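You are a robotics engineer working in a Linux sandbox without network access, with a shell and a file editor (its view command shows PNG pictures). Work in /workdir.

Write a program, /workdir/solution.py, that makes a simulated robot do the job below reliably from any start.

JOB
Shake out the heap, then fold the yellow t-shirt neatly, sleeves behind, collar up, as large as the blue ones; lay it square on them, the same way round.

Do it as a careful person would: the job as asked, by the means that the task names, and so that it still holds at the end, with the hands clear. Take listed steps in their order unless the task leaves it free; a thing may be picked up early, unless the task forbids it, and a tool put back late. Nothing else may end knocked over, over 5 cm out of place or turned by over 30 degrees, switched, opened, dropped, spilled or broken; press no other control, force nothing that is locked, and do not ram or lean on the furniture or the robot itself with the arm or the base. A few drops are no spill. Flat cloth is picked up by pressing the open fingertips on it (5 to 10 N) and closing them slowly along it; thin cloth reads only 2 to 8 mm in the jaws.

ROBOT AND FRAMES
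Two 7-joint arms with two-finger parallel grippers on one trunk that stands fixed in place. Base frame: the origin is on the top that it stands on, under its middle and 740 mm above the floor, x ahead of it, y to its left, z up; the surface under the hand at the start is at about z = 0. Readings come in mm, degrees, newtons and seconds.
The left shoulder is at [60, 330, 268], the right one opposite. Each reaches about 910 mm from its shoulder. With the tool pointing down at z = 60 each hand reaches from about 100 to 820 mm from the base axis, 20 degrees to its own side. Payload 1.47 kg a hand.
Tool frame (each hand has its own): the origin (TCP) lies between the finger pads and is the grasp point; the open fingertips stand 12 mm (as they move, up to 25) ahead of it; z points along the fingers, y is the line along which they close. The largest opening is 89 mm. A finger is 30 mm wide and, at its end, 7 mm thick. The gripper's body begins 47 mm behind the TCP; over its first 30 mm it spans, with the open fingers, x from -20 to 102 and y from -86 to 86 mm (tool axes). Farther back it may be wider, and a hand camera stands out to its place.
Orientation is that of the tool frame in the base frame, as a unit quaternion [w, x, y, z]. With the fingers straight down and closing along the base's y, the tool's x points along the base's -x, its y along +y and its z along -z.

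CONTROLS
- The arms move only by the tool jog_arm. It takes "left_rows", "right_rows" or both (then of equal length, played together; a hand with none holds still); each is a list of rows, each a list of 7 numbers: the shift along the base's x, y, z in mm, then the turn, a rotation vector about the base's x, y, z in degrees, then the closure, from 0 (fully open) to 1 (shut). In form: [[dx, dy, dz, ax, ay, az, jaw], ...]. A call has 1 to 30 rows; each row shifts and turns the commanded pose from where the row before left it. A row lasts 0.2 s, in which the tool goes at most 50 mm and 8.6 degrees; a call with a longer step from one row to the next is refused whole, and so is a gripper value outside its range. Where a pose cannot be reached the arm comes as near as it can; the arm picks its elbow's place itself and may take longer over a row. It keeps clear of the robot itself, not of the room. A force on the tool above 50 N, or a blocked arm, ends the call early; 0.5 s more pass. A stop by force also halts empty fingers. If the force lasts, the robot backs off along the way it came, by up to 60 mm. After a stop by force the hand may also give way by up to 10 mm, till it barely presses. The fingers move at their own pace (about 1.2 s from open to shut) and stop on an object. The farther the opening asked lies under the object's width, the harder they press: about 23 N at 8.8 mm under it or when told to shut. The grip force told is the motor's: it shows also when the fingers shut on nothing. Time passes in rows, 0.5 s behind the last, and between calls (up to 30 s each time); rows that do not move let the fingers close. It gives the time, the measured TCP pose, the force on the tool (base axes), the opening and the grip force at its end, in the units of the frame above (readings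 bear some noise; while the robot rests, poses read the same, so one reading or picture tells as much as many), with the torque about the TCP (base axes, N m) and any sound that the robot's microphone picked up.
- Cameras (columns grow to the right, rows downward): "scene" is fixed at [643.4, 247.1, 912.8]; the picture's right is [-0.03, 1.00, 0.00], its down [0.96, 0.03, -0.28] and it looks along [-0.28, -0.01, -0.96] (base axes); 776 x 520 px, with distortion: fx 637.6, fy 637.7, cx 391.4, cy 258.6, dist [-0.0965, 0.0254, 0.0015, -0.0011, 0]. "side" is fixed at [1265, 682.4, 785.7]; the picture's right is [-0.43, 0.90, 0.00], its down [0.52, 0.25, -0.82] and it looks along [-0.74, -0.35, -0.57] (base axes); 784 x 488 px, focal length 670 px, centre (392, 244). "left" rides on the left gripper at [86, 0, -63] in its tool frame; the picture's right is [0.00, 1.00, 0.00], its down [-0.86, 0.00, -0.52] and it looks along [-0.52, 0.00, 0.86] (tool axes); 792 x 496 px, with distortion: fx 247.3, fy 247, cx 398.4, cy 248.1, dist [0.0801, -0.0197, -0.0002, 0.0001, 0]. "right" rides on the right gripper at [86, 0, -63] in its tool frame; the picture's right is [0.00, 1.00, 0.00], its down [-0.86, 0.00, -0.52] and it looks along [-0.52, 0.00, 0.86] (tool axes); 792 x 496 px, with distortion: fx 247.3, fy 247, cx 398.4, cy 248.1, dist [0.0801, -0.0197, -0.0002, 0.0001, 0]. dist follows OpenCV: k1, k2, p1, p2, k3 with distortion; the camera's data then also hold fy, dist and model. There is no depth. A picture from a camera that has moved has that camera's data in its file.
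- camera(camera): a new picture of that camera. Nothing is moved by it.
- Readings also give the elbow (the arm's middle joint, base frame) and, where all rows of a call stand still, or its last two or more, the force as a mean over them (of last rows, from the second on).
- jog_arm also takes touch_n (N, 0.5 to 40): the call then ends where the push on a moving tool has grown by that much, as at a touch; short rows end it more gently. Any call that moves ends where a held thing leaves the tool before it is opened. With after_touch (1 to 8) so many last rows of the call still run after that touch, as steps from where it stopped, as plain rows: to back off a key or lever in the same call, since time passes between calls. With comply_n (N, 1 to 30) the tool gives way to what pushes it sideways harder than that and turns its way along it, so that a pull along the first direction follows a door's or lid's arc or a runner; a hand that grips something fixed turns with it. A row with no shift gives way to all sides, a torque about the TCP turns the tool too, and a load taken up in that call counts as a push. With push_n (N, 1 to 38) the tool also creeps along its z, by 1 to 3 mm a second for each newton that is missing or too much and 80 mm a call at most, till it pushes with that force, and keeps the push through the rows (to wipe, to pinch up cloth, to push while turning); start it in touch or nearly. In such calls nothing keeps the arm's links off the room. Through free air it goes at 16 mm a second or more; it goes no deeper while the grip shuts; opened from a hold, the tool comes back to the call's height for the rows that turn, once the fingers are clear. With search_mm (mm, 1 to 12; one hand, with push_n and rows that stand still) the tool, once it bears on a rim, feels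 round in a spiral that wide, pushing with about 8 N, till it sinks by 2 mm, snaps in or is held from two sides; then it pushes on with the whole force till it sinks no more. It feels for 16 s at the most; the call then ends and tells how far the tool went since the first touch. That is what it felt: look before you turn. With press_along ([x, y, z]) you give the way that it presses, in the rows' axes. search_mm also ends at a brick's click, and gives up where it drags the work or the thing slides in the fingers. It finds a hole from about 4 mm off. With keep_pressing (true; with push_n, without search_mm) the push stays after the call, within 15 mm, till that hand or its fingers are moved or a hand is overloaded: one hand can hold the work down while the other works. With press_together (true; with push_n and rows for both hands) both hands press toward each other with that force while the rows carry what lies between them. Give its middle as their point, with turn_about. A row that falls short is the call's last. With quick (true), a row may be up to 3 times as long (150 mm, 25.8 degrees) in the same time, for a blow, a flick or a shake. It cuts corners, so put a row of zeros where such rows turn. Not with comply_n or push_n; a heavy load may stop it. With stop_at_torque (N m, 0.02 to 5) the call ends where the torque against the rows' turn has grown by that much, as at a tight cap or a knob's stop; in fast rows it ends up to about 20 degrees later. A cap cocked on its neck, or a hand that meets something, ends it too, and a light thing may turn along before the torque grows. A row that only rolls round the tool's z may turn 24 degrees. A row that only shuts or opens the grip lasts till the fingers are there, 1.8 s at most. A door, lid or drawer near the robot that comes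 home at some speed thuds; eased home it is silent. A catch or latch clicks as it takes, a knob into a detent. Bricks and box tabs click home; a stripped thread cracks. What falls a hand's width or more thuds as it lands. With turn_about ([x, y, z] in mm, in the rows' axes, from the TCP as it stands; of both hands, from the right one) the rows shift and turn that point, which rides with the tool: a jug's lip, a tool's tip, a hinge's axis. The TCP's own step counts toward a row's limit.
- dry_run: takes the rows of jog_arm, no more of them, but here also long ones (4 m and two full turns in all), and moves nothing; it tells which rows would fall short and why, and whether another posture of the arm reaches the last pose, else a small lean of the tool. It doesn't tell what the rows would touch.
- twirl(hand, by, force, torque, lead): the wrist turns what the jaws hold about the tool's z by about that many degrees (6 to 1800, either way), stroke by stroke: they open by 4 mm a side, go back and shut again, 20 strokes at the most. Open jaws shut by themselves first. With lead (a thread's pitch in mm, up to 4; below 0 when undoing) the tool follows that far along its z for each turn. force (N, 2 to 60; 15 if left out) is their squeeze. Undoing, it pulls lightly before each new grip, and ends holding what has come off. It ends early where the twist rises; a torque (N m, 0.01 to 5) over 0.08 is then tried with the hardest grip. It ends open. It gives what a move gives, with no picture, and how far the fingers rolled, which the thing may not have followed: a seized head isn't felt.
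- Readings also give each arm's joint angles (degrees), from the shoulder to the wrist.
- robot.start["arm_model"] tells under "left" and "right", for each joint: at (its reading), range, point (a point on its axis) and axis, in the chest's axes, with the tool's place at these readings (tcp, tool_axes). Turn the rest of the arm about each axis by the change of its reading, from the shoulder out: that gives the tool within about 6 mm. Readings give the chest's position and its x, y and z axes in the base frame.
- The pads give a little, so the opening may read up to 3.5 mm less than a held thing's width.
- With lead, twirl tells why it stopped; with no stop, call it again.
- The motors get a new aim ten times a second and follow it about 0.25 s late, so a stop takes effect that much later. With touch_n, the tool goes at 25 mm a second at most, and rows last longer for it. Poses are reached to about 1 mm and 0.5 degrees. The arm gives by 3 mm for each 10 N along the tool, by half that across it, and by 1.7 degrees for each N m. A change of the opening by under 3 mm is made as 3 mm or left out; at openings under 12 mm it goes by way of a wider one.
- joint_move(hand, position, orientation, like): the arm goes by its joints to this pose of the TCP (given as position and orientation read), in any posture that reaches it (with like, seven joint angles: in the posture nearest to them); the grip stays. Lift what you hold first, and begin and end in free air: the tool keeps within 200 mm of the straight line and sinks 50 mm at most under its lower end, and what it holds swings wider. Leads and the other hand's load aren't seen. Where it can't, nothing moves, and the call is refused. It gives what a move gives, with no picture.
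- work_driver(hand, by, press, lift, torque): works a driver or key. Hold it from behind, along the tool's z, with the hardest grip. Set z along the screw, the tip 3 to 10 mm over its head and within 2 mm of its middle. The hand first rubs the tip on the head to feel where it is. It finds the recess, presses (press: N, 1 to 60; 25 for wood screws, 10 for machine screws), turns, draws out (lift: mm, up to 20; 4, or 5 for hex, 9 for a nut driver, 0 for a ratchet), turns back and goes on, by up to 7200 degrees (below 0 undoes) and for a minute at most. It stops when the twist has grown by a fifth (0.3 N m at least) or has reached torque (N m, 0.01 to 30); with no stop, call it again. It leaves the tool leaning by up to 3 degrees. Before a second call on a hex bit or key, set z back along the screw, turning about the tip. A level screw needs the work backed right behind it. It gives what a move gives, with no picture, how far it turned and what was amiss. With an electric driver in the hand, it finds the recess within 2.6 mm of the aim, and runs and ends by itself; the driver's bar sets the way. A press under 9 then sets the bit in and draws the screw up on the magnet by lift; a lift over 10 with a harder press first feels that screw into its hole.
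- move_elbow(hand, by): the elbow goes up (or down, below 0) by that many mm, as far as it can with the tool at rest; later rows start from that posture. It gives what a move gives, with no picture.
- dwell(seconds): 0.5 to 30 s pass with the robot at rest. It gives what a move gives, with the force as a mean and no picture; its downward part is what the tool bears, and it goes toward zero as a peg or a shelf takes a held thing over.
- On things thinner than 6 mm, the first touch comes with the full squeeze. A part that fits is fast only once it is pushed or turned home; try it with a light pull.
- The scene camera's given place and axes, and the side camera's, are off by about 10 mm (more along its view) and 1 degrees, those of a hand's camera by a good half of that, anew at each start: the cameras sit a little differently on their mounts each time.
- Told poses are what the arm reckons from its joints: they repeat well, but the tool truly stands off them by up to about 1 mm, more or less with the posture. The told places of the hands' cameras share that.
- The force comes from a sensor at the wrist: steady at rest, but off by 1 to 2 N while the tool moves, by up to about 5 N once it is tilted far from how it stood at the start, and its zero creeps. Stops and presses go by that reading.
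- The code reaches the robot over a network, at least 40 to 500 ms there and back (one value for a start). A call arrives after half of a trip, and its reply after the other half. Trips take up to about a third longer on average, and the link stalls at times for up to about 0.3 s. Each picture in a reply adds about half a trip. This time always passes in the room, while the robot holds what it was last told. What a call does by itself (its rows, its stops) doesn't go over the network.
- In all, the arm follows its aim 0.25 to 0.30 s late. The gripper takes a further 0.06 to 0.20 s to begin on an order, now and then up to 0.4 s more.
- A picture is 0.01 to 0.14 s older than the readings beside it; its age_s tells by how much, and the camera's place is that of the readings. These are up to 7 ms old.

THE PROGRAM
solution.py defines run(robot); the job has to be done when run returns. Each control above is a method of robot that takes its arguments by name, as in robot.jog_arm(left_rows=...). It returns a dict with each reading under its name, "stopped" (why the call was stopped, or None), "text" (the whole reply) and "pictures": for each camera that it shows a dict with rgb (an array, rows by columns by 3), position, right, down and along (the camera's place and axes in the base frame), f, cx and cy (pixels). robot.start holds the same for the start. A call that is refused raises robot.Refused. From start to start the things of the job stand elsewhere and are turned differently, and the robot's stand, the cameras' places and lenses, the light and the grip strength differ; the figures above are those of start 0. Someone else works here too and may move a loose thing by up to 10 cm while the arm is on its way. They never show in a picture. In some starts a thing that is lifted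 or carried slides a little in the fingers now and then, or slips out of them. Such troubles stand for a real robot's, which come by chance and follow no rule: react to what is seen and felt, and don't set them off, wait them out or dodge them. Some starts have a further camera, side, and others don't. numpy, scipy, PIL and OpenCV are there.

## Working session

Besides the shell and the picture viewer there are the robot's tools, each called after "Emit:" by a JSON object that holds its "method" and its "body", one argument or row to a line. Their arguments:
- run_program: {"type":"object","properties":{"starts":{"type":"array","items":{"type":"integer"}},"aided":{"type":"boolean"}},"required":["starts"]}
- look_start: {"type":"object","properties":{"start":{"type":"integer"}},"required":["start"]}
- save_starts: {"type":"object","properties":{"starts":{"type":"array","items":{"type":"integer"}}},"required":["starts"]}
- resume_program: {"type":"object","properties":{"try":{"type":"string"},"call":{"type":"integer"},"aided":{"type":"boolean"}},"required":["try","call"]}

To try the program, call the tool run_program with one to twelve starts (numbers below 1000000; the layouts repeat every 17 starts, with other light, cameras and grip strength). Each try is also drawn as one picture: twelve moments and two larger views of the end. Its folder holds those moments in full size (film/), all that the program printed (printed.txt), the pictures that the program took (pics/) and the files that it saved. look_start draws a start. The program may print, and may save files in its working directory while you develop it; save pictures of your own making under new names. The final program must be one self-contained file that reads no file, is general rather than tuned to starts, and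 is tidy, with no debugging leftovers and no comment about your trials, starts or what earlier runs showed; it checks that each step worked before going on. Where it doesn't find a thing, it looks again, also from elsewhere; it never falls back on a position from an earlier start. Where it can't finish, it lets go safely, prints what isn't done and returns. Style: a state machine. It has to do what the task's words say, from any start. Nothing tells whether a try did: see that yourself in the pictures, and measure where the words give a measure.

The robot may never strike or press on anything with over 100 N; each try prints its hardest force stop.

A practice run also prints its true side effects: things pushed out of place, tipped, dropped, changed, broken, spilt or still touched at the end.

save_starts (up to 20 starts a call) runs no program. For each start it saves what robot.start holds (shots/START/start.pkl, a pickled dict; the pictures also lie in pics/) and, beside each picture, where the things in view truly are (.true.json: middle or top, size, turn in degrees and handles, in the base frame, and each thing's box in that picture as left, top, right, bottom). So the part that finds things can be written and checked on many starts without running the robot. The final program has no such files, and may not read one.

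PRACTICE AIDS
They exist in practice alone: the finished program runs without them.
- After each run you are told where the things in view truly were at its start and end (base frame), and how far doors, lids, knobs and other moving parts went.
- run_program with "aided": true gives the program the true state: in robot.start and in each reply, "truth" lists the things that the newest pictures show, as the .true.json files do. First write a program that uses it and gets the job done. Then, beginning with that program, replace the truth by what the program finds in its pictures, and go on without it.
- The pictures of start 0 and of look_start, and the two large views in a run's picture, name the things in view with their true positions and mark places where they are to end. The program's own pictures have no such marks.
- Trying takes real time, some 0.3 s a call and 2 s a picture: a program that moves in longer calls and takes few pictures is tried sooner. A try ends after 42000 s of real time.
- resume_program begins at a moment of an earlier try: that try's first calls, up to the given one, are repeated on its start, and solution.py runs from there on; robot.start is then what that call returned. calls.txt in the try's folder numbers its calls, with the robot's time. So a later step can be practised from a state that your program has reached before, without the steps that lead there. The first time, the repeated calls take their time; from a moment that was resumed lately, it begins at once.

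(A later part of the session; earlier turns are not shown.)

```bash
cd /workdir; cat dev/aid.py dev/lib.py dev/b1.py dev/hooks.py; tail -5 runs/014_start1/calls.txt | cut -c1-400; python - <<'E'
import sys; sys.path.insert(0,'dev')
from lib import *
log=pickle.load(open('runs/014_start1/log.pkl','rb'))
print(len(log)); 
for e in log[-3:]: print(e)
E
```

```text
"""logging wrapper round the robot"""
import sys; sys.path.insert(0,'/workdir/dev')
from lib import *
class Logged:
    def __init__(s,robot):
        s.r=robot; s.start=robot.start; s.Refused=robot.Refused; s.t0=s.tl=time.time(); s.n=0; s.f=open('log.pkl','wb'); s.yellow=None; s.t=0; s.note(robot.start)
        print('clock',time.strftime('%H:%M:%S'))
    def note(s,r):
        for t in r.get('truth') or []:
            if 'yellow' in t['name']: s.yellow=t
    def __getattr__(s,name):
        def f(**k):
            t=time.time(); think=t-s.tl
            try: r=getattr(s.r,name)(**k)
            except s.Refused as e: print('REFUSED',name,e,flush=True); s.tl=time.time(); raise
            s.n+=1; s.note(r); s.tl=time.time()
            pickle.dump((name,k,{a:b for a,b in r.items() if a!='pictures'}),s.f); s.f.flush()
            dt=(r.get('time') or s.t)-s.t; s.t+=dt; rows=k.get('left_rows') or k.get('right_rows') or []
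            print(s.n,name,k.get('camera') or k.get('hand') or len(rows),'push'*('push_n' in k),'| think %.1f real %.0f/%.0f t %.1f(+%.1f)'%(think,s.tl-t,s.tl-s.t0,s.t,dt),r['stopped'] or '',
              *([f"{h[0]}{np.round(r[h+'_position']).astype(int).tolist()} w{r[h+'_width']:.1f} f{norm(np.array(r[h+'_force'])):.0f}" for h in HANDS] if 'left_position' in r else []),
              *(['dq %.0f'%np.abs(np.array(k['like'])-r[k['hand']+'_joint angles']).max()] if name=='joint_move' else []),flush=True)
            return r
        return f
def true_pile(truth):
    if not any('blue' in t['name'] for t in truth): return Pile([-300,200,0],heading(45),(330,330),41)
    t=max([t for t in truth if 'blue' in t['name']],key=lambda t:t['centre'][2])
    return Pile(t['centre'],heading(t['yaw']+90),t['size'][:2],41)
def chart_picture(chart,outline=None,marks=()):
    im=np.ascontiguousarray(chart.merged(lambda rgb:rgb,0)[...,::-1]); im=np.clip(im*(110/max(np.median(im[chart.source>=0]),1)),0,255).astype('u1')
    if outline is not None: im[tuple(np.round(chart.index(outline.rim)).astype(int).T[::-1])]=(0,0,255)
    im=np.ascontiguousarray(im.transpose(1,0,2)[::-1,::-1]); n=len(im)-1
    for name,p in marks:
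        i=chart.index(p); c=(int(n-i[1]),int(n-i[0])); cv2.circle(im,c,3,(255,0,0),-1); cv2.putText(im,name,(c[0]+4,c[1]-4),0,.45,(255,255,255),1)
    return im
import glob,pickle,json,sys,time
exec(compile(''.join(open(f).read() for f in sorted(glob.glob('/workdir/src/[a-z]_*.py'))),'/tmp/all_src.py','exec'))
open('/tmp/all_src.py','w').write(''.join(open(f).read() for f in sorted(glob.glob('/workdir/src/[a-z]_*.py'))))
np.set_printoptions(precision=1,suppress=True,linewidth=160)
ROOMS={**{i:(45,1032,430) for i in(0,1,8,11)},**{i:(-45,530,545) for i in(3,4,5,12,13,16)},**{i:(-45,622,545) for i in(2,6,7,10)},9:(-45,718,555),14:(135,290,425),15:(45,430,418)}
def start(i): return pickle.load(open(f'/workdir/shots/{i}/start.pkl','rb'))
def arms_of(s): return {h:Arm(s['arm_model'][h],np.array(s['chest position']),h=='left') for h in HANDS}
def loadview(f):
    p=json.load(open(f.replace('.png','.json'))); p['rgb']=cv2.imread(f)[...,::-1].copy(); return View(p)
def recs(f):
    with open(f,'rb') as fh:
        while True:
            try: yield pickle.load(fh)
            except EOFError: return
"""first real batch: lenient, with extra pictures"""
import sys; sys.path.insert(0,'/workdir/dev')
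import lib,hooks,traceback
from lib import *
from aid import Logged
CAP=8000
class B1(hooks.Watch):
    def __init__(s,robot):
        super().__init__(robot); s.t0=time.time(); s.cam='side' if 'side' in robot.start['pictures'] else 'scene'
        try: print('DRY',robot.r.dry_run(left_rows=[[0,0,20,0,0,0,0],[1500,0,0,0,0,0,0]]))
        except Exception as e: print('DRY',repr(e))
        h=s.handler; let_go=h.let_go; stretch=h.stretch
        def lg(courses):
            s.body.look(s.cam); let_go(courses)
        def st(courses,key):
            stretch(courses,key); s.body.look(s.cam)
        h.let_go=lg; h.stretch=st
    def take(s,grips,courses,height=None):
        if time.time()-s.t0>CAP+(1500 if height else 0): raise Unfinished('time cap')
        super().take(grips,courses,height)
        if height: s.body.look(list(courses)[0])
    def inspect(s):
        S=lib.Spread
        def spread(o,v,slack):
            p=S(o,v,1+.12*len(s.holds))
            if p.flat and len(s.holds)>=3: p.face=1
            return p
        lib.Spread=spread
        try: return super().inspect()
        finally: lib.Spread=S
    def next_fold(s):
        before=dict(s.folds); r=super().next_fold()
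        if r is State.SHAKE_OUT:
            print('  LENIENT')
            todo=[x for x in(1,-1) if x not in before]
            s.folds={x:s.folds.get(x,s.size[0]/2) for x in(1,-1)}
            if not todo: return State.FOLD_HALF
            s.folds=before; s.side=todo[0]; s.folds[s.side]=s.size[0]/2; s.edges=np.array(((HEM[0],HEM_GRIP),(SLEEVE_TIP[0]-14,SLEEVE_GRIP))); return State.FOLD_SIDE
        return r
    def check_packet(s):
        r=super().check_packet()
        if r is State.SHAKE_OUT and s.drags<4:
            print('  LENIENT'); return State.DONE if s.carrier.misfit(s.packet)<ON_PILE else State.CARRY
        return r
def run(robot):
    try: B1(Logged(robot)).run()
    except Exception: traceback.print_exc(file=sys.stdout)
"""the program with logging and chart pictures"""
import sys; sys.path.insert(0,'/workdir/dev')
import lib,traceback
from lib import *
from aid import Logged,chart_picture
QUIET=False; import os; lib.MOST_HANDLINGS=int(os.environ.get("MOST",36))
class Watch(Job):
    def __init__(s,robot):
        super().__init__(robot); s.k=0; s.robot=robot; print('room',bearing(s.room.axes[0]).round(),round(s.room.end),round(s.room.wall))
    def save(s,tag,lines=(),marks=(),half=330,height=4,centre=None):
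        c=Chart(s.outline.centre if centre is None else centre,half,s.views,s.room,height,step=1.5); im=chart_picture(c,s.outline,marks); n=len(im)-1
        px=lambda p:(n-c.index(p)[...,::-1]).round().astype('i4')
        for l in lines:
            if len(l)==4: cv2.polylines(im,[px(l)],True,(255,255,0),1)
            else:
                for p in px(l): cv2.circle(im,tuple(map(int,p)),1,(255,255,0),-1)
        s.k+=1; cv2.putText(im,f'{s.k} {tag}',(4,16),0,.55,(255,255,255),2); cv2.imwrite(f'c{s.k:02d}.jpg',im)
        pickle.dump((tag,s.outline.grid.origin,s.outline.grid.step,np.packbits(s.outline.mask),s.outline.mask.shape,getattr(s.robot,'yellow',None)),open('seen.pkl','ab'))
    def truth(s):
        t=getattr(s.robot,'yellow',None)
        if not t: return ''
        if 'own_corners' not in t: return str(t)
        H1,H2,S1,S2=np.array(t['own_corners']); return 'TRUE open %s top %s cross %.0f'%(t['lies_open'],t['top_z'],np.cross(H1-H2,np.array(t['neck'])-H2)[2]/1000)
    def find_pile(s):
        r=super().find_pile(); p=s.room.pile; print('  PILE',p.origin,round(p.angle,1),p.size); return r
    def inspect(s):
        s.spread=None
        try: return super().inspect()
        finally:
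            p=s.spread
            if p:
                print('  SEE %d area %.0f open %d flat %d face %d'%(s.k+1,s.outline.area,p.open,p.flat,p.face),np.array(getattr(p,'flaws',[]))*10,'contrast %.3f'%getattr(p,'contrast',0),p.frame and (p.frame.origin[:2].round().tolist(),round(p.frame.angle%360)),s.truth(),flush=True)
    def plan_shake(s):
        t=time.time(); r=grips,hold,spot,courses=super().plan_shake(); name=([k for k,v in HOLDS.items() if v is hold]+['one'])[0]
        print('  HOLD',name,{h[0]:g.middle[:2].round().tolist() for h,g in grips.items()},'spot',spot.origin[:2].round(),round(spot.angle),'top',round(list(courses.values())[0].positions[4,2]),'strain',[round(float(c.strain),1) for c in courses.values()],'%.0fs'%(time.time()-t),flush=True)
        s.save(name+' face%d'%s.spread.face,[s.spread.frame.at(pattern())] if s.spread.frame else [],[(h[0],g.middle) for h,g in grips.items()]); return r
    def next_fold(s):
        before=dict(s.folds); r=super().next_fold(); print('  FOLDS',{k:round(v) for k,v in s.folds.items()},r.name,s.edges.round().tolist() if r is State.FOLD_SIDE else '',s.truth())
        for side in before: print('    profile',side,side_profile(s.outline,s.frame,side)[1][::3].astype(int))
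        s.save(r.name,[s.frame.at(pattern(before))],[('e',p) for p in s.frame.at(s.edges*[s.side,1])] if r is State.FOLD_SIDE else [],height=6); return r
    def check_packet(s):
        r=super().check_packet(); p=s.room.pile; b=s.packet
        print('  PACKET at',p.local(b.origin),'turn %.1f'%wrap(b.angle-p.angle),'size',b.size,'want',s.size,'misfit %.0f'%s.carrier.misfit(b),{k:round(float(v),2) for k,v in packet_flaws(s.outline,s.views,b,s.size,s.room.ground(b.origin)+PACKET_HEIGHT).items()},'pile',p.origin[:2],round(p.angle,1),s.truth(),flush=True)
        s.save(r.name,[b.corners(),p.corners()],half=230,height=10); return r
    def plan_carry(s,packet):
        goal,plan=r=super().plan_carry(packet); print('  CARRY',{h[0]:c.positions[[1,-3],:2].round().tolist() for h,c in plan[1].items()},'to misfit %.0f'%s.carrier.misfit(goal)); return r
def run(robot):
    try: Watch(robot if QUIET else Logged(robot)).run()
    except Exception: traceback.print_exc(file=sys.stdout)
146 305.2 s jog_arm
147 305.3 s camera
148 307.5 s jog_arm
149 309.1 s joint_move
150 312.6 s joint_move
3
joint_move
{'hand': 'left', 'position': [580.2274543065571, 490.120465055468, 354.99283828293613], 'orientation': [0.26378853982541794, 0.8320802628056543, -0.4760901456919485, 0.10675305935225647], 'like': [-49.70583655384454, 36.82432473020018, 37.44488999768877, 54.33507404791949, 9.200536386389468, 108.68294977514483, -73.1871173527665]}
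{'stopped': None, 'text': 'time: 240.2\nleft_position: [581.2, 491.0, 355.7]\nleft_orientation: [0.262, 0.833, -0.475, 0.105]\nleft_force: [1.0, -1.4, 1.4]\nleft_ft_torque: [0.24, 0.14, -0.12]\nleft_width: 89.0\nleft_gripper_force: 0.1\nleft_joint angles: [-48.9, 36.9, 36.4, 53.5, 9.4, 109.0, -73.2]\nleft_elbow: [221.2, 467.8, 477.2]\nright_position: [554.6, 179.3, 137.2]\nright_orientation: [-0.091, 0.988, 0.073, 0.105]\nright_force: [-0.1, 0.0, -0.3]\nright_ft_torque: [0.01, -0.04, -0.02]\nright_width: 89.0\nright_gripper_force: 0.0\nright_joint angles: [46.8, 41.2, -1.3, 78.2, 1.0, 44.7, 36.9]\nright_elbow: [220.1, -161.1, 454.0]\nchest position: [-0.1, -0.1, 268.0]\nchest axes: [[1.0, 0.0002, 0.0], [-0.0002, 1.0, 0.0], [0.0, 0.0, 1.0]]', 'time': 240.2, 'left_position': [581.2, 491.0, 355.7], 'left_orientation': [0.262, 0.833, -0.475, 0.105], 'left_force': [1.0, -1.4, 1.4], 'left_ft_torque': [0.24, 0.14, -0.12], 'left_width': 89.0, 'left_gripper_force': 0.1, 'left_joint angles': [-48.9, 36.9, 36.4, 53.5, 9.4, 109.0, -73.2], 'left_elbow': [221.2, 467.8, 477.2], 'right_position': [554.6, 179.3, 137.2], 'right_orientation': [-0.091, 0.988, 0.073, 0.105], 'right_force': [-0.1, 0.0, -0.3], 'right_ft_torque': [0.01, -0.04, -0.02], 'right_width': 89.0, 'right_gripper_force': 0.0, 'right_joint angles': [46.8, 41.2, -1.3, 78.2, 1.0, 44.7, 36.9], 'right_elbow': [220.1, -161.1, 454.0], 'chest position': [-0.1, -0.1, 268.0], 'chest axes': [[1.0, 0.0002, 0.0], [-0.0002, 1.0, 0.0], [0.0, 0.0, 1.0]], 'truth': [{'name': 'yellow t-shirt', 'centre': [421.0, 407.0, 7.0], 'corners': [[694.0, 495.0, 2.0], [406.0, 662.0, 3.0], [203.0, 211.0, 4.0], [562.0, 173.0, 4.0]], 'top_z': 29.0, 'own_corners': [[694.0, 495.0, 2.0], [562.0, 173.0, 4.0], [203.0, 211.0, 4.0], [388.0, 638.0, 4.0]], 'lies_open':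 0.71, 'neck': [375.0, 394.0, 2.0]}, {'name': 'folded blue t-shirt', 'centre': [287.0, 59.0, 31.0], 'size': [215.0, 244.0, 21.0], 'yaw': 74.0, 'tilt': 0, 'foot_top_z': [21.0, 41.0]}, {'name': 'folded blue t-shirt', 'centre': [288.0, 55.0, 10.0], 'size': [215.0, 244.0, 21.0], 'yaw': 71.0, 'tilt': 0, 'foot_top_z': [-2.0, 22.0]}]}
```

```bash
cd /workdir; python - <<'E'
import sys; sys.path.insert(0,'dev')
from lib import *
log=list(recs('runs/014_start1/log.pkl'))
s=start(1); arms=arms_of(s); room=Room(*ROOMS[1]); room.pile=Box([287,59,0],164,(210,233),41.); P=Planner(arms,room)
a=np.radians(log[-2][2]['left_joint angles']); like=np.radians(log[-1][1]['like']); b=np.radians(log[-1][2]['left_joint angles'])
print(np.degrees(a),np.degrees(like),np.degrees(b),sep='\n'); print((b-a)/(like-a))
print(log[-1][2]['text'])
q=a+np.linspace(0,1,11)[:,None]*(like-a)
for x in q:
    c=arms['left'].spheres(x[None])[0]; g=room.gaps(c); k=g[4:].argmin()+4
    print(arms['left'].pose(x[None])[0][0].round(), k, g[k].round(), (c[k]@room.axes.T-[room.end,room.wall,0]).round())
c=arms['left'].spheres(b[None])[0]; g=room.gaps(c)
for k in range(len(c)): print(k,(c[k]@room.axes.T-[room.end,room.wall,0]).round(),RADII[k],g[k].round())
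E
```

```text
[-32.  -34.8 -27.4 143.9 -16.5  68.6 -41.8]
[-45.3 -90.4  -0.3 160.1  32.   85.2 -36.3]
[ -8.  -50.4 -18.  160.3  71.7   5.3 -55.7]
[-1.8  0.3  0.3  1.   1.8 -3.8 -2.5]
time: 312.6
left_position: [413.7, 534.3, 356.3]
left_orientation: [0.118, 0.77, 0.291, 0.555]
left_force: [-1.3, 0.8, -2.3]
left_ft_torque: [0.03, -0.42, -0.14]
left_width: 89.0
left_gripper_force: 0.1
left_joint angles: [-8.0, -50.4, -18.0, 160.3, 71.7, 5.3, -55.7]
left_elbow: [-133.9, 319.1, 492.9]
right_position: [380.1, 235.5, 412.3]
right_orientation: [-0.088, 0.971, -0.034, 0.218]
right_force: [-0.3, 0.3, -0.6]
right_ft_torque: [-0.03, -0.1, -0.04]
right_width: 89.0
right_gripper_force: 0.0
right_joint angles: [69.5, 21.6, -3.4, 66.6, -19.1, 73.3, 73.2]
right_elbow: [117.9, -184.1, 521.3]
the left forearm leant on something, up to 101 N
chest position: [-0.1, -0.1, 268.0]
chest axes: [[1.0, 0.0, 0.0], [0.0, 1.0, 0.0], [0.0, 0.0, 1.0]]
hardest press of base, trunk or arm so far: 100 N
stops so far: 1
stopped (left hand): the arm was blocked (forearm on something outside); the commanded pose is now the measured one
[198. 615. 208.] 14 35.0 [-752. -156.  566.]
[212. 589. 225.] 14 39.0 [-779. -159.  562.]
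[225. 563. 242.] 14 45.0 [-806. -163.  556.]
[236. 536. 259.] 14 54.0 [-833. -169.  547.]
[245. 509. 276.] 19 58.0 [-551. -165.  542.]
[253. 482. 291.] 19 51.0 [-576. -174.  549.]
[260. 455. 304.] 19 46.0 [-601. -183.  554.]
[265. 429. 315.] 19 44.0 [-625. -194.  556.]
[270. 403. 324.] 19 44.0 [-648. -205.  556.]
[275. 377. 331.] 19 46.0 [-670. -216.  554.]
[280. 353. 335.] 19 50.0 [-690. -228.  550.]
0 [-756. -239.   43.] 54.0 185.0
1 [-756. -239.  118.] 46.0 193.0
2 [-756. -239.  198.] 46.0 193.0
3 [-765. -251.  268.] 50.0 201.0
4 [-802. -299.  268.] 52.0 201.0
5 [-845. -273.  309.] 50.0 179.0
6 [-879. -228.  354.] 52.0 176.0
7 [-852. -167.  367.] 48.0 119.0
8 [-888. -136.  419.] 48.0 88.0
9 [-908. -123.  496.] 48.0 75.0
10 [-889.  -83.  486.] 48.0 35.0
11 [-868.  -39.  475.] 48.0 -9.0
12 [-811.  -62.  490.] 48.0 14.0
13 [-766.  -99.  515.] 48.0 51.0
14 [-783. -157.  526.] 47.0 75.0
15 [-726. -190.  501.] 44.0 103.0
16 [-671. -219.  424.] 40.0 179.0
17 [-608. -256.  391.] 42.0 214.0
18 [-593. -269.  443.] 45.0 160.0
19 [-555. -202.  448.] 48.0 152.0
20 [-499. -244.  421.] 46.0 181.0
21 [-459. -273.  403.] 52.0 193.0
22 [-425. -298.  387.] 48.0 213.0
23 [-415. -359.  400.] 30.0 224.0
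24 [-380. -277.  347.] 30.0 247.0
25 [-361. -288.  446.] 24.0 178.0
26 [-454. -307.  353.] 25.0 270.0
27 [-369. -339.  360.] 22.0 268.0
```

```bash
cd /workdir; cat > /tmp/jm.py <<'E'
import sys; sys.path.insert(0,'dev')
from lib import *
rows=[]
for d in sorted(glob.glob('runs/0*_start*')):
    if not glob.glob(d+'/log.pkl'): continue
    n=int(d.split('start')[1]); s=start(n%17 if n>16 else n); arms=arms_of(s); prev=None
    try: log=list(recs(d+'/log.pkl'))
    except Exception as e: print(d,e); continue
    for i,(name,k,r) in enumerate(log):
        if name=='joint_move' and prev is not None and 'like' in k:
            h=k['hand']; rows.append((d,i,h,np.array(prev[h+'_joint angles']),np.array(k['like']),np.array(r[h+'_joint angles']),np.array(prev[other(h)+'_joint angles']),r['stopped'],r['time']-prev['time'],n))
        if 'left_joint angles' in r: prev=r
pickle.dump(rows,open('/tmp/jm.pkl','wb'))
dq=np.array([np.abs(r[4]-r[5]).max() for r in rows]); print(len(rows),np.histogram(dq,[0,1,2,4,8,15,30,60,400])[0])
print(start(1)['arm_model']['left']['range'])
s=start(1); arms=arms_of(s)
def own(h,q):
    c=arms[h].spheres(np.radians(q)[None]); g=sphere_gaps(c[:,WRIST:],RADII[WRIST:],c[:,:SHOULDER+1],RADII[:SHOULDER+1]).min()
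    p=min((segment_distance(c[0,4:],a,b)-r-RADII[4:]).min() for a,b,r in POLE); return round(g),round(p)
for r,d in zip(rows,dq):
    if d>12:
        h=r[2]; o=arms[other(h)].spheres(np.radians(r[6])[None])[0]; g=sphere_gaps(arms[h].spheres(np.radians(r[4])[None]),RADII,o,RADII).min()
        print(r[0][5:],r[1],h[0],'dq %.0f'%d,'dt %.1f'%r[8],'STOP' if r[7] else '','own,pole',own(h,r[4]),'other %.0f'%g,'\n     from',r[3].round(),'\n     like',r[4].round(),'\n     got ',r[5].round())
E
python /tmp/jm.py; grep -h REFUSED runs/007*/printed.txt | cut -c1-200 | sort | uniq -c | sort -rn | head
```

```text
967 [383 251 222  76  15   4   5  11]
[[-175.0, 175.0], [-116.0, 118.0], [-175.0, 175.0], [-3.0, 181.0], [-175.0, 175.0], [-95.0, 178.0], [-175.0, 175.0]]
005_start2 74 r dq 31 dt 2.3  own,pole (287, 299) other 72 
     from [ 148.  -82.  -85.   94. -105.   82.  -93.] 
     like [125. -73. -41. 120. -62.  72.  -4.] 
     got  [ 96. -52. -40. 124. -31.  50. -23.]
005_start3 53 r dq 36 dt 2.7  own,pole (325, 294) other 414 
     from [157. -70. -94.  80. -69.  89. -79.] 
     like [121. -67. -40.  82. -60. 104.  36.] 
     got  [ 94. -43. -57.  85. -24.  83.  17.]
007_start14 78 l dq 13 dt 1.6  own,pole (319, 222) other 132 
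     from [ 32.   6.  23. 122.  32.  68. -11.] 
     like [ 63.   1.  -9.  90.   7.  72. -48.] 
     got  [ 51.   1.   3.  90.   7.  72. -48.]
007_start14 288 l dq 23 dt 2.2  own,pole (307, 246) other 42 
     from [  75.    8.   -0.  134.   26.   42. -114.] 
     like [ 83.  -0. -34. 101.  21.  70. -56.] 
     got  [ 60.  -0. -11. 101.  21.  70. -57.]
007_start14 298 l dq 32 dt 2.2  own,pole (252, 59) other 69 
     from [  94.    3.  -40.  119.    5.   42. -118.] 
     like [ 130.   -1.  -57.  135.   26.   48. -103.] 
     got  [  98.   -0.  -25.  135.   27.   48. -104.]
007_start2 7 l dq 162 dt 4.3  own,pole (59, 197) other 393 
     from [ 43.   6.  14. 143.   8.  99.  31.] 
     like [  33. -106.    2.  175.  -25.   85.  149.] 
     got  [ 70. -58.  -5. 162. 138. -74.  17.]
007_start2 13 r dq 102 dt 2.2  own,pole (195, 193) other 227 
     from [-18. -59.  17. 122.  16.  92. 158.] 
     like [ 19. -81.   5. 121.  16.  96. 167.] 
     got  [-84. -67. -17. 109.  52. 155.  96.]
007_start2 250 l dq 15 dt 3.8  own,pole (123, 192) other 244 
     from [-143.    8.  -25.  114.  -29.  100.  138.] 
     like [-159.    0.  -15.  144.   27.   93.  -11.] 
     got  [-145.    0.  -30.  144.   27.   93.  -11.]
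007_start2 254 l dq 18 dt 1.2  own,pole (63, 123) other 138 
     from [-46. -93. -24. 167. -17.  83. -50.] 
     like [ -38. -100.  -28.  167.  -20.   83.  -42.] 
     got  [-56. -93. -21. 168.  -5.  78. -59.]
007_start2 256 l dq 70 dt 3.2  own,pole (99, 43) other 113 
     from [-56. -95. -24. 169.  -2.  76. -58.] 
     like [ -57. -103.  -28.  154.   27.   89.  -84.] 
     got  [-127.  -66.  -19.  146.   49.  137. -135.]
007_start2 260 l dq 174 dt 3.7  own,pole (70, 136) other 150 
     from [-68. -14. -44. 142.  51. 158. -80.] 
     like [ -27. -104.  -33.  154.   36.  102. -134.] 
     got  [  13.   64. -151.  141.  -33.  161.   39.]
007_start3 11 r dq 50 dt 3.4  own,pole (251, 145) other 254 
     from [-57. -28.  20. 117.   9.  89. 141.] 
     like [ 23. -60.  20. 130.   8.  49.  97.] 
     got  [ 73. -52.  -0. 127. -42.  61. 134.]
007_start3 12 r dq 108 dt 4.5  own,pole (209, 171) other 411 
     from [ 73. -52.  -0. 127. -42.  61. 134.] 
     like [102. -92.  20. 143.   6.   8.  52.] 
     got  [155. -46.  35. 119.  88. -69. -56.]
007_start3 13 r dq 94 dt 3.3  own,pole (183, 198) other 275 
     from [155. -46.  35. 119.  88. -69. -56.] 
     like [104. -44.  51. 138.  24. -48.  -2.] 
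     got  [ 52.  22. 144. 129.  33. -78. -68.]
007_start3 20 r dq 85 dt 2.6  own,pole (171, 194) other 143 
     from [ 54. -40.  66. 158. -37. -28.  49.] 
     like [ 75. -74.  62. 140.  -3.   1. -95.] 
     got  [106. -37.  48. 131. -89.  36. -38.]
007_start3 95 r dq 19 dt 3.1  own,pole (257, 197) other 307 
     from [ 91.  -6. -26. 134. -39.  75. 100.] 
     like [ 32.  -1. -16. 136.   3.  37.  -7.] 
     got  [ 51.  -1. -35. 136.   3.  38.  -6.]
007_start3 133 l dq 159 dt 4.2  own,pole (109, 192) other 322 
     from [  1. -42.  23. 164.  11.  57.  -6.] 
     like [ 12. -97.   1. 161.  25.  74. -28.] 
     got  [ -25.  -61.    1.  144. -134.  -78.  111.]
007_start3 229 r dq 77 dt 2.1  own,pole (336, 301) other 199 
     from [ 83. -38. -65. 107. -45. 100.  67.] 
     like [127. -80. -24.  61. -62.  78. 121.] 
     got  [ 98. -50. -74.  64.  15.  62.  91.]
007_start9 78 l dq 182 dt 5.4  own,pole (102, 135) other 455 
     from [-16. -48.  66. 142.  40.  55.   9.] 
     like [-27. -92.   0. 159.  58.  92. -38.] 
     got  [ -22.  -55.   -4.  146. -124.  -77.  123.]
007_start9 79 r dq 41 dt 2.8  own,pole (326, 268) other 468 
     from [145. -79. -88.  85. -90.  74.  -5.] 
     like [100. -82. -53.  81. -51.  91.  48.] 
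     got  [ 86. -51. -81.  84. -10.  75.  25.]
007_start9 151 l dq 16 dt 8.1  own,pole (256, 82) other 131 
     from [ 84.  16.  15.  74. -45.  99.  70.] 
     like [101.  -3. -29. 137.  -6.  44. 133.] 
     got  [ 85.  -3. -13. 137.  -5.  44. 132.]
014_start1 47 l dq 80 dt 3.5 STOP own,pole (85, 66) other 67 
     from [-32. -35. -27. 144. -16.  69. -42.] 
     like [-45. -90.  -0. 160.  32.  85. -36.] 
     got  [ -8. -50. -18. 160.  72.   5. -56.]
     60 REFUSED joint_move it found no way there; nothing moved
```

```bash
cd /workdir; python - <<'E'
import sys; sys.path.insert(0,'dev')
from lib import *
rows=pickle.load(open('/tmp/jm.pkl','rb')); arms=arms_of(start(1))
def elbow(h,q): return arms[h].spheres(np.radians(q)[None])[0][9:12].mean(0)
L=sorted(rows,key=lambda r:r[4][1])
for r in L[:75]:
    print(r[0][5:],r[1],r[2][0],'dq %3.0f'%np.abs(r[4]-r[5]).max(),'from q2 %4.0f'%r[3][1],'like',r[4].round(),'elbow',elbow(r[2],r[4]).round(), '-> ',elbow(r[2],r[5]).round() if np.abs(r[4]-r[5]).max()>12 else '')
print(np.percentile([r[4] for r in rows],[0,1,5,50,95,99,100],axis=0))
E
```

```text
007_start2 239 l dq   3 from q2  -90 like [-169. -107.   -1.  175.  -62.  121.   65.] elbow [344. 243. 232.] ->  
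007_start2 7 l dq 162 from q2    6 like [  33. -106.    2.  175.  -25.   85.  149.] elbow [-172.  517.  236.] ->  [ 17. 551. 465.]
007_start2 260 l dq 174 from q2  -14 like [ -27. -104.  -33.  154.   36.  102. -134.] elbow [-224.  245.  223.] ->  [290. 276. 452.]
007_start2 256 l dq  70 from q2  -95 like [ -57. -103.  -28.  154.   27.   89.  -84.] elbow [-145.  114.  231.] ->  [173.  99. 421.]
007_start2 254 l dq  18 from q2  -93 like [ -38. -100.  -28.  167.  -20.   83.  -42.] elbow [-203.  188.  247.] ->  [-144.  112.  292.]
007_start3 133 l dq 159 from q2  -42 like [ 12. -97.   1. 161.  25.  74. -28.] elbow [-225.  422.  284.] ->  [-163.  262.  456.]
007_start2 253 l dq   0 from q2  -78 like [-46. -93. -24. 167. -17.  83. -50.] elbow [-182.  155.  289.] ->  
007_start9 78 l dq 182 from q2  -48 like [-27. -92.   0. 159.  58.  92. -38.] elbow [-218.  226.  309.] ->  [-150.  284.  477.]
007_start3 12 r dq 108 from q2  -52 like [102. -92.  20. 143.   6.   8.  52.] elbow [ 134. -615.  320.] ->  [ 212. -406.  515.]
014_start1 47 l dq  80 from q2  -35 like [-45. -90.  -0. 160.  32.  85. -36.] elbow [-169.  144.  318.] ->  [-145.  348.  486.]
007_start2 238 l dq   2 from q2  -73 like [-140.  -90.    9.  175.  -60.  122.   65.] elbow [270. 124. 324.] ->  
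007_start0 149 l dq   3 from q2  -53 like [-128.  -90.   -3.  151.  -32.  115.    9.] elbow [216.  79. 318.] ->  
005_start5 71 r dq   2 from q2  -88 like [116. -87.   6. 122. -52. 106.  36.] elbow [ 210. -579.  341.] ->  
007_start3 82 r dq   3 from q2  -88 like [125. -87. -49.  90. -49. 122. -60.] elbow [ 278. -534.  296.] ->  
007_start3 148 l dq   1 from q2  -28 like [ 52. -84.   7. 160.  -3.  67.   1.] elbow [-95. 571. 356.] ->  
007_start1 111 l dq   2 from q2  -49 like [-37. -83.   2. 162.  24.  70. -33.] elbow [-185.  182.  355.] ->  
007_start9 79 r dq  41 from q2  -79 like [100. -82. -53.  81. -51.  91.  48.] elbow [ 169. -605.  315.] ->  [  98. -577.  434.]
007_start2 13 r dq 102 from q2  -59 like [ 19. -81.   5. 121.  16.  96. 167.] elbow [-197. -445.  370.] ->  [-13. -82. 418.]
007_start3 229 r dq  77 from q2  -38 like [127. -80. -24.  61. -62.  78. 121.] elbow [ 269. -527.  352.] ->  [ 152. -553.  445.]
007_start1 53 l dq   1 from q2  -51 like [-32. -79.  -7. 163.  24.  79. -72.] elbow [-197.  216.  370.] ->  
007_start2 267 l dq   2 from q2  -72 like [-44. -79. -51. 154. -12. 112.  50.] elbow [-188.  176.  333.] ->  
007_start3 271 l dq   1 from q2  -16 like [ 23. -78.   3. 163.  34.  58. -26.] elbow [-184.  463.  380.] ->  
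007_start2 252 l dq   0 from q2  -47 like [-60. -77. -17. 167. -10.  83. -66.] elbow [-117.  112.  372.] ->  
007_start0 158 l dq   4 from q2  -77 like [-134.  -77.    3.  154.  -31.  109.  -42.] elbow [228. 113. 388.] ->  
007_start14 80 r dq   1 from q2  -20 like [ -31.  -77.   -4.  157.   35.   88. -105.] elbow [-193. -218.  384.] ->  
007_start0 150 l dq   3 from q2  -90 like [-153.  -77.   -0.  153.  -21.  113.   43.] elbow [289. 178. 387.] ->  
007_start2 11 l dq   1 from q2  -59 like [-100.  -77.    9.  156.  -21.   96.  102.] elbow [ 84.  58. 391.] ->  
007_start2 27 r dq   1 from q2  -34 like [ 37. -75.   3. 170.   4.  70.  19.] elbow [-137. -516.  394.] ->  
007_start3 178 l dq   1 from q2  -48 like [ 41. -74.  -0. 165.  28.  57. -51.] elbow [-122.  530.  397.] ->  
007_start3 20 r dq  85 from q2  -40 like [ 75. -74.  62. 140.  -3.   1. -95.] elbow [ -40. -581.  398.] ->  [  78. -460.  537.]
007_start2 237 l dq   1 from q2  -41 like [-112.  -74.   20.  175.  -58.  122.   64.] elbow [150.  81. 407.] ->  
007_start0 81 l dq   5 from q2   37 like [104. -73.   0. 169. -50. 108.  95.] elbow [156. 580. 402.] ->  
005_start2 74 r dq  31 from q2  -82 like [125. -73. -41. 120. -62.  72.  -4.] elbow [ 265. -523.  370.] ->  [ 142. -540.  465.]
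006_start3 1 l dq   2 from q2  -16 like [ 44. -73. -12. 148.  37. 129. -86.] elbow [-103.  545.  397.] ->  
006_start13 1 l dq   2 from q2  -28 like [ 44. -73. -12. 148.  37. 129. -86.] elbow [-104.  545.  398.] ->  
006_start5 1 l dq   2 from q2  -27 like [ 44. -73. -12. 148.  37. 129. -86.] elbow [-103.  545.  398.] ->  
006_start16 1 l dq   2 from q2  -26 like [ 44. -73. -12. 148.  37. 129. -86.] elbow [-103.  545.  398.] ->  
006_start4 1 l dq   2 from q2   -9 like [ 44. -73. -12. 148.  37. 129. -86.] elbow [-103.  545.  398.] ->  
006_start12 1 l dq   2 from q2  -38 like [ 44. -73. -12. 148.  37. 129. -86.] elbow [-104.  545.  398.] ->  
005_start3 52 l dq   1 from q2  -41 like [ 15. -72.   2. 156.  39.  69. -46.] elbow [-185.  428.  409.] ->  
007_start2 266 l dq   0 from q2  -59 like [-39. -72. -61. 151. -16. 114.  44.] elbow [-196.  203.  356.] ->  
007_start2 143 l dq   1 from q2  -30 like [ 53. -72.   3. 163.   3.  45.  26.] elbow [-74. 557. 411.] ->  
005_start5 17 r dq   2 from q2    0 like [ 82. -71.  -3. 143. -18.  93.  45.] elbow [  57. -593.  412.] ->  
007_start14 243 r dq   1 from q2  -12 like [-35. -71. -10. 155.  25.  94. -90.] elbow [-177. -211.  408.] ->  
007_start0 220 l dq   5 from q2  -54 like [118. -71.  17. 163. -45. 128. 104.] elbow [193. 550. 421.] ->  
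007_start2 30 l dq   0 from q2  -68 like [ -26.  -70.   -8.  148.   16.  107. -103.] elbow [-189.  250.  414.] ->  
007_start3 64 l dq   1 from q2  -44 like [ 18. -69.  11. 158.  42.  56. -57.] elbow [-174.  430.  427.] ->  
007_start2 29 l dq   3 from q2   -4 like [-71. -69.  -1. 163. -15.  84. -65.] elbow [-54. 100. 423.] ->  
007_start2 192 l dq   1 from q2  -15 like [-69. -68. -21. 167.  16.  90. 105.] elbow [-78. 107. 414.] ->  
007_start1 139 l dq   3 from q2  -30 like [ -56.  -67.  -17.  150.   29.   93. -117.] elbow [-121.  144.  418.] ->  
005_start3 53 r dq  36 from q2  -70 like [121. -67. -40.  82. -60. 104.  36.] elbow [ 243. -527.  399.] ->  [ 134. -524.  484.]
005_start3 72 r dq   2 from q2  -58 like [ 22. -67.   2. 138. -15. 112.  95.] elbow [-159. -453.  431.] ->  
007_start14 258 r dq   2 from q2   10 like [-52. -67.  26. 177.  40.  64. -12.] elbow [ -97. -141.  439.] ->  
007_start3 160 l dq   1 from q2  -20 like [ 46. -66.   1. 157.  -9.  55.  30.] elbow [-91. 529. 434.] ->  
007_start3 191 l dq   1 from q2  -74 like [ 38. -66.   2. 164.  21.  40. -46.] elbow [-117.  505.  434.] ->  
007_start0 32 l dq   3 from q2    4 like [-50. -65. -15. 163.  31.  83. -98.] elbow [-133.  167.  429.] ->  
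007_start14 270 r dq   1 from q2  -45 like [-30. -65.  -6. 154.  34.  92. -52.] elbow [-171. -239.  435.] ->  
007_start2 9 l dq   1 from q2  -62 like [-101.  -65.   11.  175.  119.  -62.   60.] elbow [ 86.  89. 444.] ->  
007_start2 178 l dq   2 from q2  -35 like [-15. -65.   1. 151.  10. 102.  97.] elbow [-183.  296.  440.] ->  
014_start1 19 l dq   3 from q2  -29 like [ -55.  -64.  -17.  155.   31.   93. -115.] elbow [-119.  156.  433.] ->  
007_start14 105 r dq   1 from q2  -17 like [ -31.  -63.   -8.  151.   34.  106. -110.] elbow [-167. -240.  442.] ->  
005_start5 50 l dq   2 from q2  -48 like [  7. -63.   3. 148.  46.  79. -51.] elbow [-173.  387.  448.] ->  
006_start10 1 l dq   0 from q2  -19 like [ 68. -63.  -3. 153.  44. 109. -88.] elbow [  4. 565. 445.] ->  
006_start2 1 l dq   0 from q2  -19 like [ 68. -63.  -3. 153.  44. 109. -88.] elbow [  4. 564. 446.] ->  
006_start7 1 l dq   0 from q2  -22 like [ 68. -63.  -3. 153.  44. 109. -88.] elbow [  4. 564. 446.] ->  
005_start9 15 r dq   0 from q2  -26 like [-21. -63.  -1. 141.  29. 105. -74.] elbow [-173. -274.  448.] ->  
007_start2 98 r dq   7 from q2  -81 like [102. -62. -47. 114. -57.  71.  30.] elbow [ 169. -565.  418.] ->  
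007_start2 8 l dq   1 from q2  -58 like [-16. -62.   3. 168. 128. -68.  38.] elbow [-171.  295.  455.] ->  
007_start14 221 r dq   1 from q2  -41 like [ -33.  -61.  -10.  146.   34.  110. -136.] elbow [-158. -235.  450.] ->  
007_start3 214 l dq   0 from q2  -48 like [ 34. -61.  -9. 172.  20.  80. -50.] elbow [-112.  493.  450.] ->  
007_start3 139 l dq   1 from q2  -61 like [ 12. -61.   5. 159. -95.  -7.  59.] elbow [-159.  404.  458.] ->  
007_start3 140 l dq   1 from q2  -61 like [ 49. -61.   9. 174. -56.  64.   6.] elbow [-74. 517. 460.] ->  
005_start6 15 r dq   0 from q2   13 like [ 32. -61.   3. 142.  10.  81. -22.] elbow [-119. -476.  458.] ->  
006_start7 3 l dq   0 from q2  -63 like [ 87. -61.  16. 145.  19. 103. -73.] elbow [ 64. 557. 463.] ->  
007_start3 256 l dq   1 from q2  -53 like [ 52. -60.  -3. 156.   6.  42.  -8.] elbow [-53. 531. 459.] ->  
[[-169.3 -107.  -150.    17.2  -95.2  -68.3 -165.5]
 [-143.8  -90.2  -66.5   37.1  -57.1    1.9 -143.4]
 [ -55.9  -67.7  -33.3   62.1  -33.8   29.4 -126.1]
 [  36.6  -13.4   -0.4  127.3    7.1   71.1  -35.8]
 [ 125.4   42.    32.3  164.7   39.9  116.9   99.4]
 [ 151.6   51.5   53.1  172.6   56.1  133.   140.6]
 [ 163.7   69.   105.1  177.4  128.1  159.4  167.2]]
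```

```bash
cd /workdir; python - <<'E'
import sys; sys.path.insert(0,'dev')
from lib import *
import matplotlib
E
python - <<'E'
import sys; sys.path.insert(0,'/workdir/dev')
from lib import *
rows=pickle.load(open('/tmp/jm.pkl','rb')); arms=arms_of(start(1))
im=np.full((800,1600,3),255,'u1')
for r in rows:
    h=r[2]; a=arms[h]; q=np.radians(r[4])[None]; c=a.spheres(q)[0]; w=c[18]-a.base; e=c[9]-a.base
    rad=norm(w[:2])*(1 if r[4][1]>0 or w[:2]@e[:2]<0 else -1); dq=np.abs(r[4]-r[5]).max()
    p,f=a.pose(q); lean=np.degrees(np.arccos(-f[0,2,2]))
    col=(0,0,255) if dq>35 else (0,160,255) if dq>8 else (160,160,160)
    cv2.circle(im,(int(400+r[4][1]*3.5),int(500-rad*.7)),4 if dq>8 else 2,col,-1)
    cv2.circle(im,(int(1200+r[4][1]*3.5),int(780-np.abs(r[4]-r[3]).max()*4)),4 if dq>8 else 2,col,-1)
    if dq>12: print(r[0][5:],r[1],'rad %.0f wz %.0f lean %.0f'%(rad,w[2],lean),p[0].round(),'q2 %.0f dq %.0f'%(r[4][1],dq))
for x in(400,1200):
    for v in(-90,-60,-30,0): cv2.line(im,(int(x+v*3.5),0),(int(x+v*3.5),800),(200,200,200))
cv2.line(im,(0,500),(800,500),(200,200,200)); cv2.line(im,(0,430),(800,430),(200,200,200)); cv2.imwrite('/tmp/m.jpg',im)
E
```

```text
005_start2 74 rad -272 wz 603 lean 49 [414. -27. 479.] q2 -73 dq 31
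005_start3 53 rad -367 wz 700 lean 35 [ 548. -275.  522.] q2 -67 dq 36
007_start14 78 rad 401 wz 634 lean 19 [ 361. -137.  398.] q2 1 dq 13
007_start14 288 rad -403 wz 572 lean 22 [ 337. -119.  329.] q2 -0 dq 23
007_start14 298 rad -349 wz 377 lean 19 [119. -97. 113.] q2 -1 dq 32
007_start2 7 rad -7 wz 432 lean 37 [267. 329. 246.] q2 -106 dq 162
007_start2 13 rad -122 wz 677 lean 44 [ 139. -197.  535.] q2 -81 dq 102
007_start2 250 rad 315 wz 327 lean 62 [-76. 467. 135.] q2 0 dq 15
007_start2 254 rad -95 wz 451 lean 30 [162. 508. 252.] q2 -100 dq 18
007_start2 256 rad -148 wz 498 lean 68 [183. 396. 440.] q2 -103 dq 70
007_start2 260 rad -167 wz 487 lean 72 [154. 270. 442.] q2 -104 dq 174
007_start3 11 rad 137 wz 631 lean 60 [293. -44. 558.] q2 -60 dq 50
007_start3 12 rad -135 wz 568 lean 119 [-137. -254.  764.] q2 -92 dq 108
007_start3 13 rad 277 wz 482 lean 124 [-376. -209.  695.] q2 -44 dq 94
007_start3 20 rad -296 wz 442 lean 95 [-386.  -58.  500.] q2 -74 dq 85
007_start3 95 rad -344 wz 373 lean 8 [ 495. -201.  113.] q2 -1 dq 19
007_start3 133 rad -27 wz 506 lean 49 [238. 186. 376.] q2 -97 dq 159
007_start3 229 rad -488 wz 641 lean 89 [ 630. -431.  703.] q2 -80 dq 77
007_start9 78 rad -10 wz 515 lean 60 [260. 169. 405.] q2 -92 dq 182
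007_start9 79 rad -493 wz 553 lean 50 [ 602. -488.  422.] q2 -82 dq 41
007_start9 151 rad -339 wz 383 lean 3 [203. -69. 113.] q2 -3 dq 16
014_start1 47 rad 2 wz 511 lean 41 [280. 353. 335.] q2 -90 dq 80Traceback (most recent call last):
  File "<stdin>", line 3, in <module>
ModuleNotFoundError: No module named 'matplotlib'
<stdin>:8: RuntimeWarning: invalid value encountered in arccos
```

View /tmp/m.jpg

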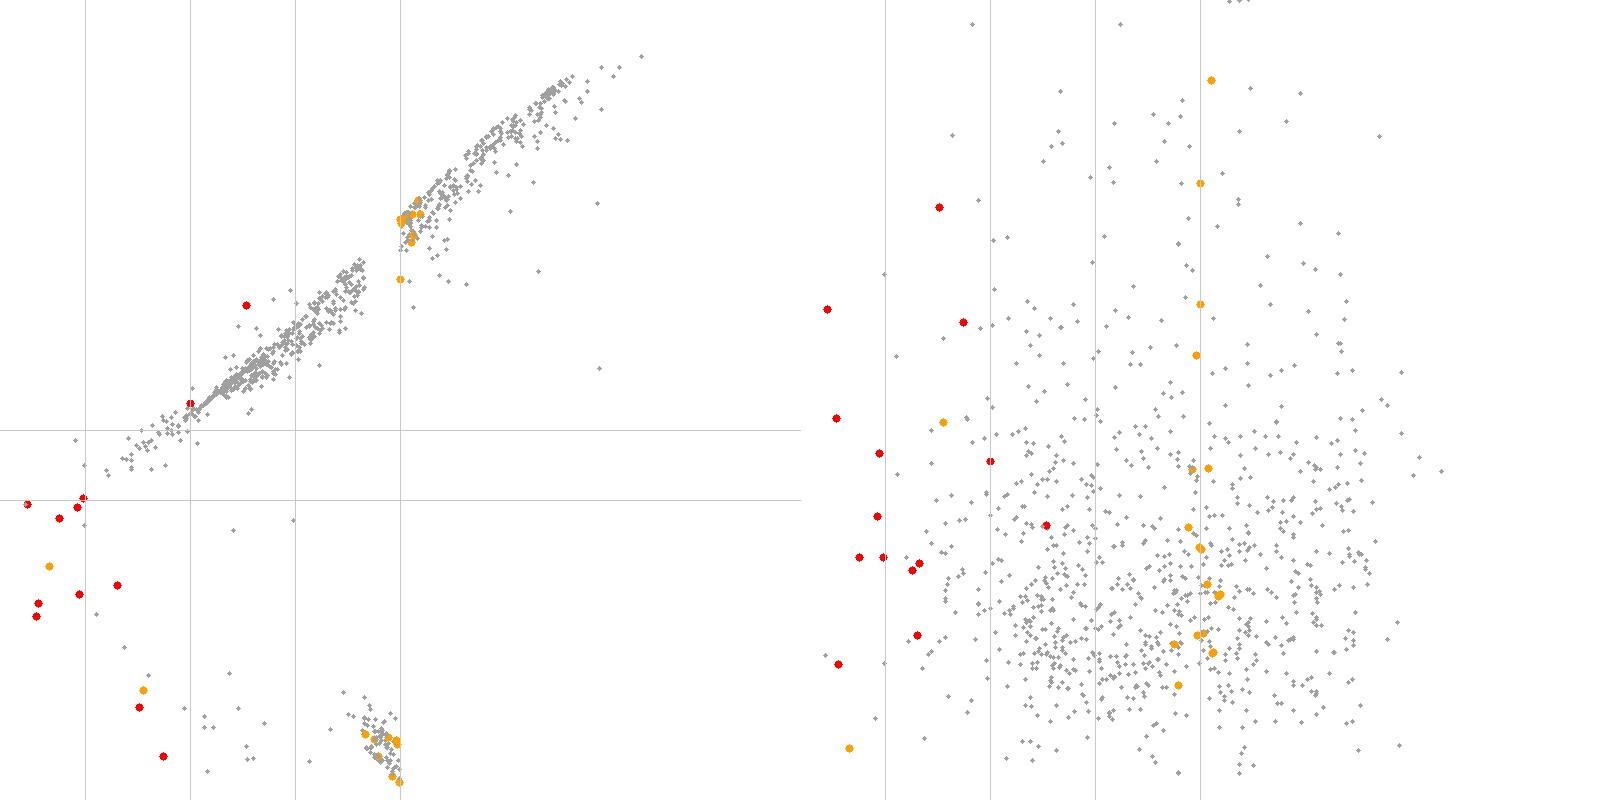

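```bash
cd /workdir; cat dev/ed.py; cat /tmp/dry.py; python - <<'E'
import sys; sys.path.insert(0,'/workdir/dev')
from ed import edit
edit('src/b_arm.py',
('''    def follow(self, q, position, frame, steps):''','''    def plain(self, q):
        """Whether a joint move can be trusted to end in these postures: the wrist is well ahead of the first axis."""
        wrist = self.spheres(q)[:, WRIST + 1] - self.base
        return (q[:, 1] > -1.0) & ((wrist * heading(np.degrees(q[:, 0] * self.axes[0, 2]))).sum(1) > 110)

    def follow(self, q, position, frame, steps):'''),
('''            worst += np.maximum(miss - 3, 0)
''','''            worst += np.maximum(miss - 3, 0) + 20 * ~arm.plain(q)
'''),
('''        return q[self.clearance(hand, q, self.columns[other(hand)]).argmax()]''','''        return q[(self.clearance(hand, q, self.columns[other(hand)]) + 99 * self.arms[hand].plain(q)).argmax()]'''),
('''            via = via[roomy(via)]''','''            via = via[roomy(via) & arm.plain(via)]'''))
edit('src/e_moves.py',
('''        q[0], miss[0] = self.body.posture(hand), 0
''','''        miss += 99 * ~arm.plain(q)
        q[0], miss[0] = self.body.posture(hand), 0
'''),
('''        q, miss = arm.postures(places, frames, self.rng.normal(0, 0.3, count))
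''','''        q, miss = arm.postures(places, frames, self.rng.normal(0, 0.3, count))
        miss += 99 * ~arm.plain(q)
'''))
edit('src/c_body.py',
('''        if direct or not splits:
            x, y, z, w = Rotation.from_matrix(frames[-1]).as_quat()
            try:
                reply = self.call("joint_move", hand=hand, position=(path[-1] - TIP * frames[-1, :, 2]).tolist(),
                                  orientation=[float(w), float(x), float(y), float(z)],
                                  like=np.degrees(goal).tolist())
            except self.robot.Refused:
                if not splits:
                    Rows(self, [hand]).to({hand: (path[-1], frames[-1])}).play()
                    return
            else:
                if reply["stopped"]:
                    raise Trouble(f"the {hand} arm was stopped: {reply['stopped']}")
                return
        self.swing(hand, (start + goal) / 2, splits - 1)
        self.swing(hand, goal, splits - 1)
''','''        if (direct or not splits) and self.arms[hand].plain(goal[None])[0]:
            x, y, z, w = Rotation.from_matrix(frames[-1]).as_quat()
            with contextlib.suppress(self.robot.Refused):
                reply = self.call("joint_move", hand=hand, position=(path[-1] - TIP * frames[-1, :, 2]).tolist(),
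                                  orientation=[float(w), float(x), float(y), float(z)],
                                  like=np.degrees(goal).tolist())
                if reply["stopped"]:
                    raise Trouble(f"the {hand} arm was stopped: {reply['stopped']}")
                return
        if not splits:
            Rows(self, [hand]).to({hand: (path[-1], frames[-1])}).play()
            return
        self.swing(hand, (start + goal) / 2, splits - 1)
        if np.abs(self.posture(hand) - (start + goal) / 2).max() < 0.2:
            self.swing(hand, goal, splits - 1)
'''))
edit('src/a_geom.py',('import base64\n','import base64\nimport contextlib\n'))
edit('dev/lab.py',("L.outline.extent(frame.at([0,16]),sides[k]*frame.side),13])","L.outline.extent(frame.at([0,16]),sides[k]*frame.side),hem+4])"),
("    h=L.handler; sides=dict(zip(HANDS,(1,-1) if frame.side[1]>0 else (-1,1))); keys={}\n","    h=L.handler; sides=dict(zip(HANDS,(1,-1) if frame.side[1]>0 else (-1,1))); keys={}; hem=100-np.mean([L.outline.extent(frame.at([x,100]),-frame.up) for x in(-140,140)]); print('hem',hem)\n"))
E
cp q/done/22.py q/23.py; sed -i "s/runs\/012\*\/see_start/runs\/014*\/see_start/" q/23.py; timeout 560 python /tmp/dry.py q/23.py 2>&1 | grep -v "yaw .* lean" | tail -30 | cut -c1-200
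```

```text
def edit(f,*pairs):
    s=open('/workdir/'+f).read()
    for a,b in pairs:
        assert s.count(a)==1,(f,a,s.count(a)); s=s.replace(a,b)
    open('/workdir/'+f,'w').write(s)
"""dry run of a lab file on the local cloth:  dry.py FILE [start]"""
import sys,os; sys.path.insert(0,'/workdir/dev')
import lab,mock,lib,aid
from lib import *
src=open(sys.argv[1]).read()
os.makedirs('/tmp/dry',exist_ok=True); os.chdir('/tmp/dry'); os.system('rm -f *')
m=mock.Mock(int(sys.argv[2]) if sys.argv[2:] else 1); F=lab.F1
m.c.flat(); x=m.c.x[:,:3].astype(float); uv=x[:,:2]-[x[:,0].mean(),x[:,1].min()]; m.c.set(F.at(uv)+x[:,2:]*UP); m.c.settle(.5)
m.start['pictures'].pop('side',0); m.err['side']=m.err['scene']; m.start['pictures']['side']=m.start['pictures']['scene']; m.err={k:(m.err[k][0]*(k=='scene'),m.err[k][1]) for k in m.err}; lib.camera_shift=lambda *a:np.zeros(3)
env=dict(vars(lab)); env['robot']=m; exec(src,env)
   [240.7 329.3   0. ]
   354.0
   [113. 115. 117. 120. 122. 126. 129. 132. 133. 138. 138. 136. 134. 131. 129. 128. 128. 126. 124. 125. 122. 121. 122. 121. 118. 119. 117.]
   [ 84. 137. 139. 137. 136. 135. 133. 133. 131. 129. 128. 126. 124. 121. 120. 116. 114. 112. 108. 105. 101.  97.  97.  92.  88.  85.  81.]
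  FRAME
   [245.2 346.6   0. ]
   348.9
   [129. 130. 130. 131. 132. 133. 134. 137. 139. 139. 140. 139. 136. 131. 127. 124. 121. 120. 117. 114. 113. 112. 108. 105. 102. 101.  98.]
   [120. 124. 123. 124. 126. 125. 126. 125. 126. 125. 124. 125. 124. 123. 121. 119. 120. 116. 114. 114. 111. 110. 109. 106. 103. 102.  98.]
  COURSE left strain 0.4
  COURSE right strain 0.0
103 joint_move left  | think 1.5 real 0/44 t 171.9(+4.4)  l[328, 193, 134] w89.0 f0 r[407, 278, 390] w89.0 f0 dq 0
104 joint_move left  | think 0.0 real 0/44 t 175.8(+3.9)  l[714, 427, 208] w89.0 f0 r[407, 278, 390] w89.0 f0 dq 0
105 joint_move left  | think 0.0 real 0/44 t 178.0(+2.2)  l[707, 345, 134] w89.0 f0 r[407, 278, 390] w89.0 f0 dq 0
106 joint_move right  | think 0.0 real 0/45 t 180.6(+2.6)  l[707, 345, 134] w89.0 f0 r[555, 137, 628] w89.0 f0 dq 0
107 joint_move right  | think 0.0 real 0/45 t 183.9(+3.3)  l[707, 345, 134] w89.0 f0 r[646, 159, 127] w89.0 f0 dq 0
Traceback (most recent call last):
  File "/tmp/dry.py", line 10, in <module>
    env=dict(vars(lab)); env['robot']=m; exec(src,env)
                                         ~~~~^^^^^^^^^
  File "<string>", line 18, in <module>
  File "/workdir/dev/lab.py", line 152, in fold2
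    h=L.handler; g,c=h.plan_any([o for _,o in h.hands_for(list(zip(grips,targets)))],fold_keys); describe(c); L.take(g,c,height)
                                                                                                              ~~~~~~^^^^^^^^^^^^
  File "/workdir/dev/lab.py", line 100, in take
    s.handler.approach(courses)
    ~~~~~~~~~~~~~~~~~~^^^^^^^^^
  File "/tmp/all_src.py", line 1239, in approach
    raise Trouble("the arms cannot do the move from the postures they took")
lib.Trouble: the arms cannot do the move from the postures they took
```

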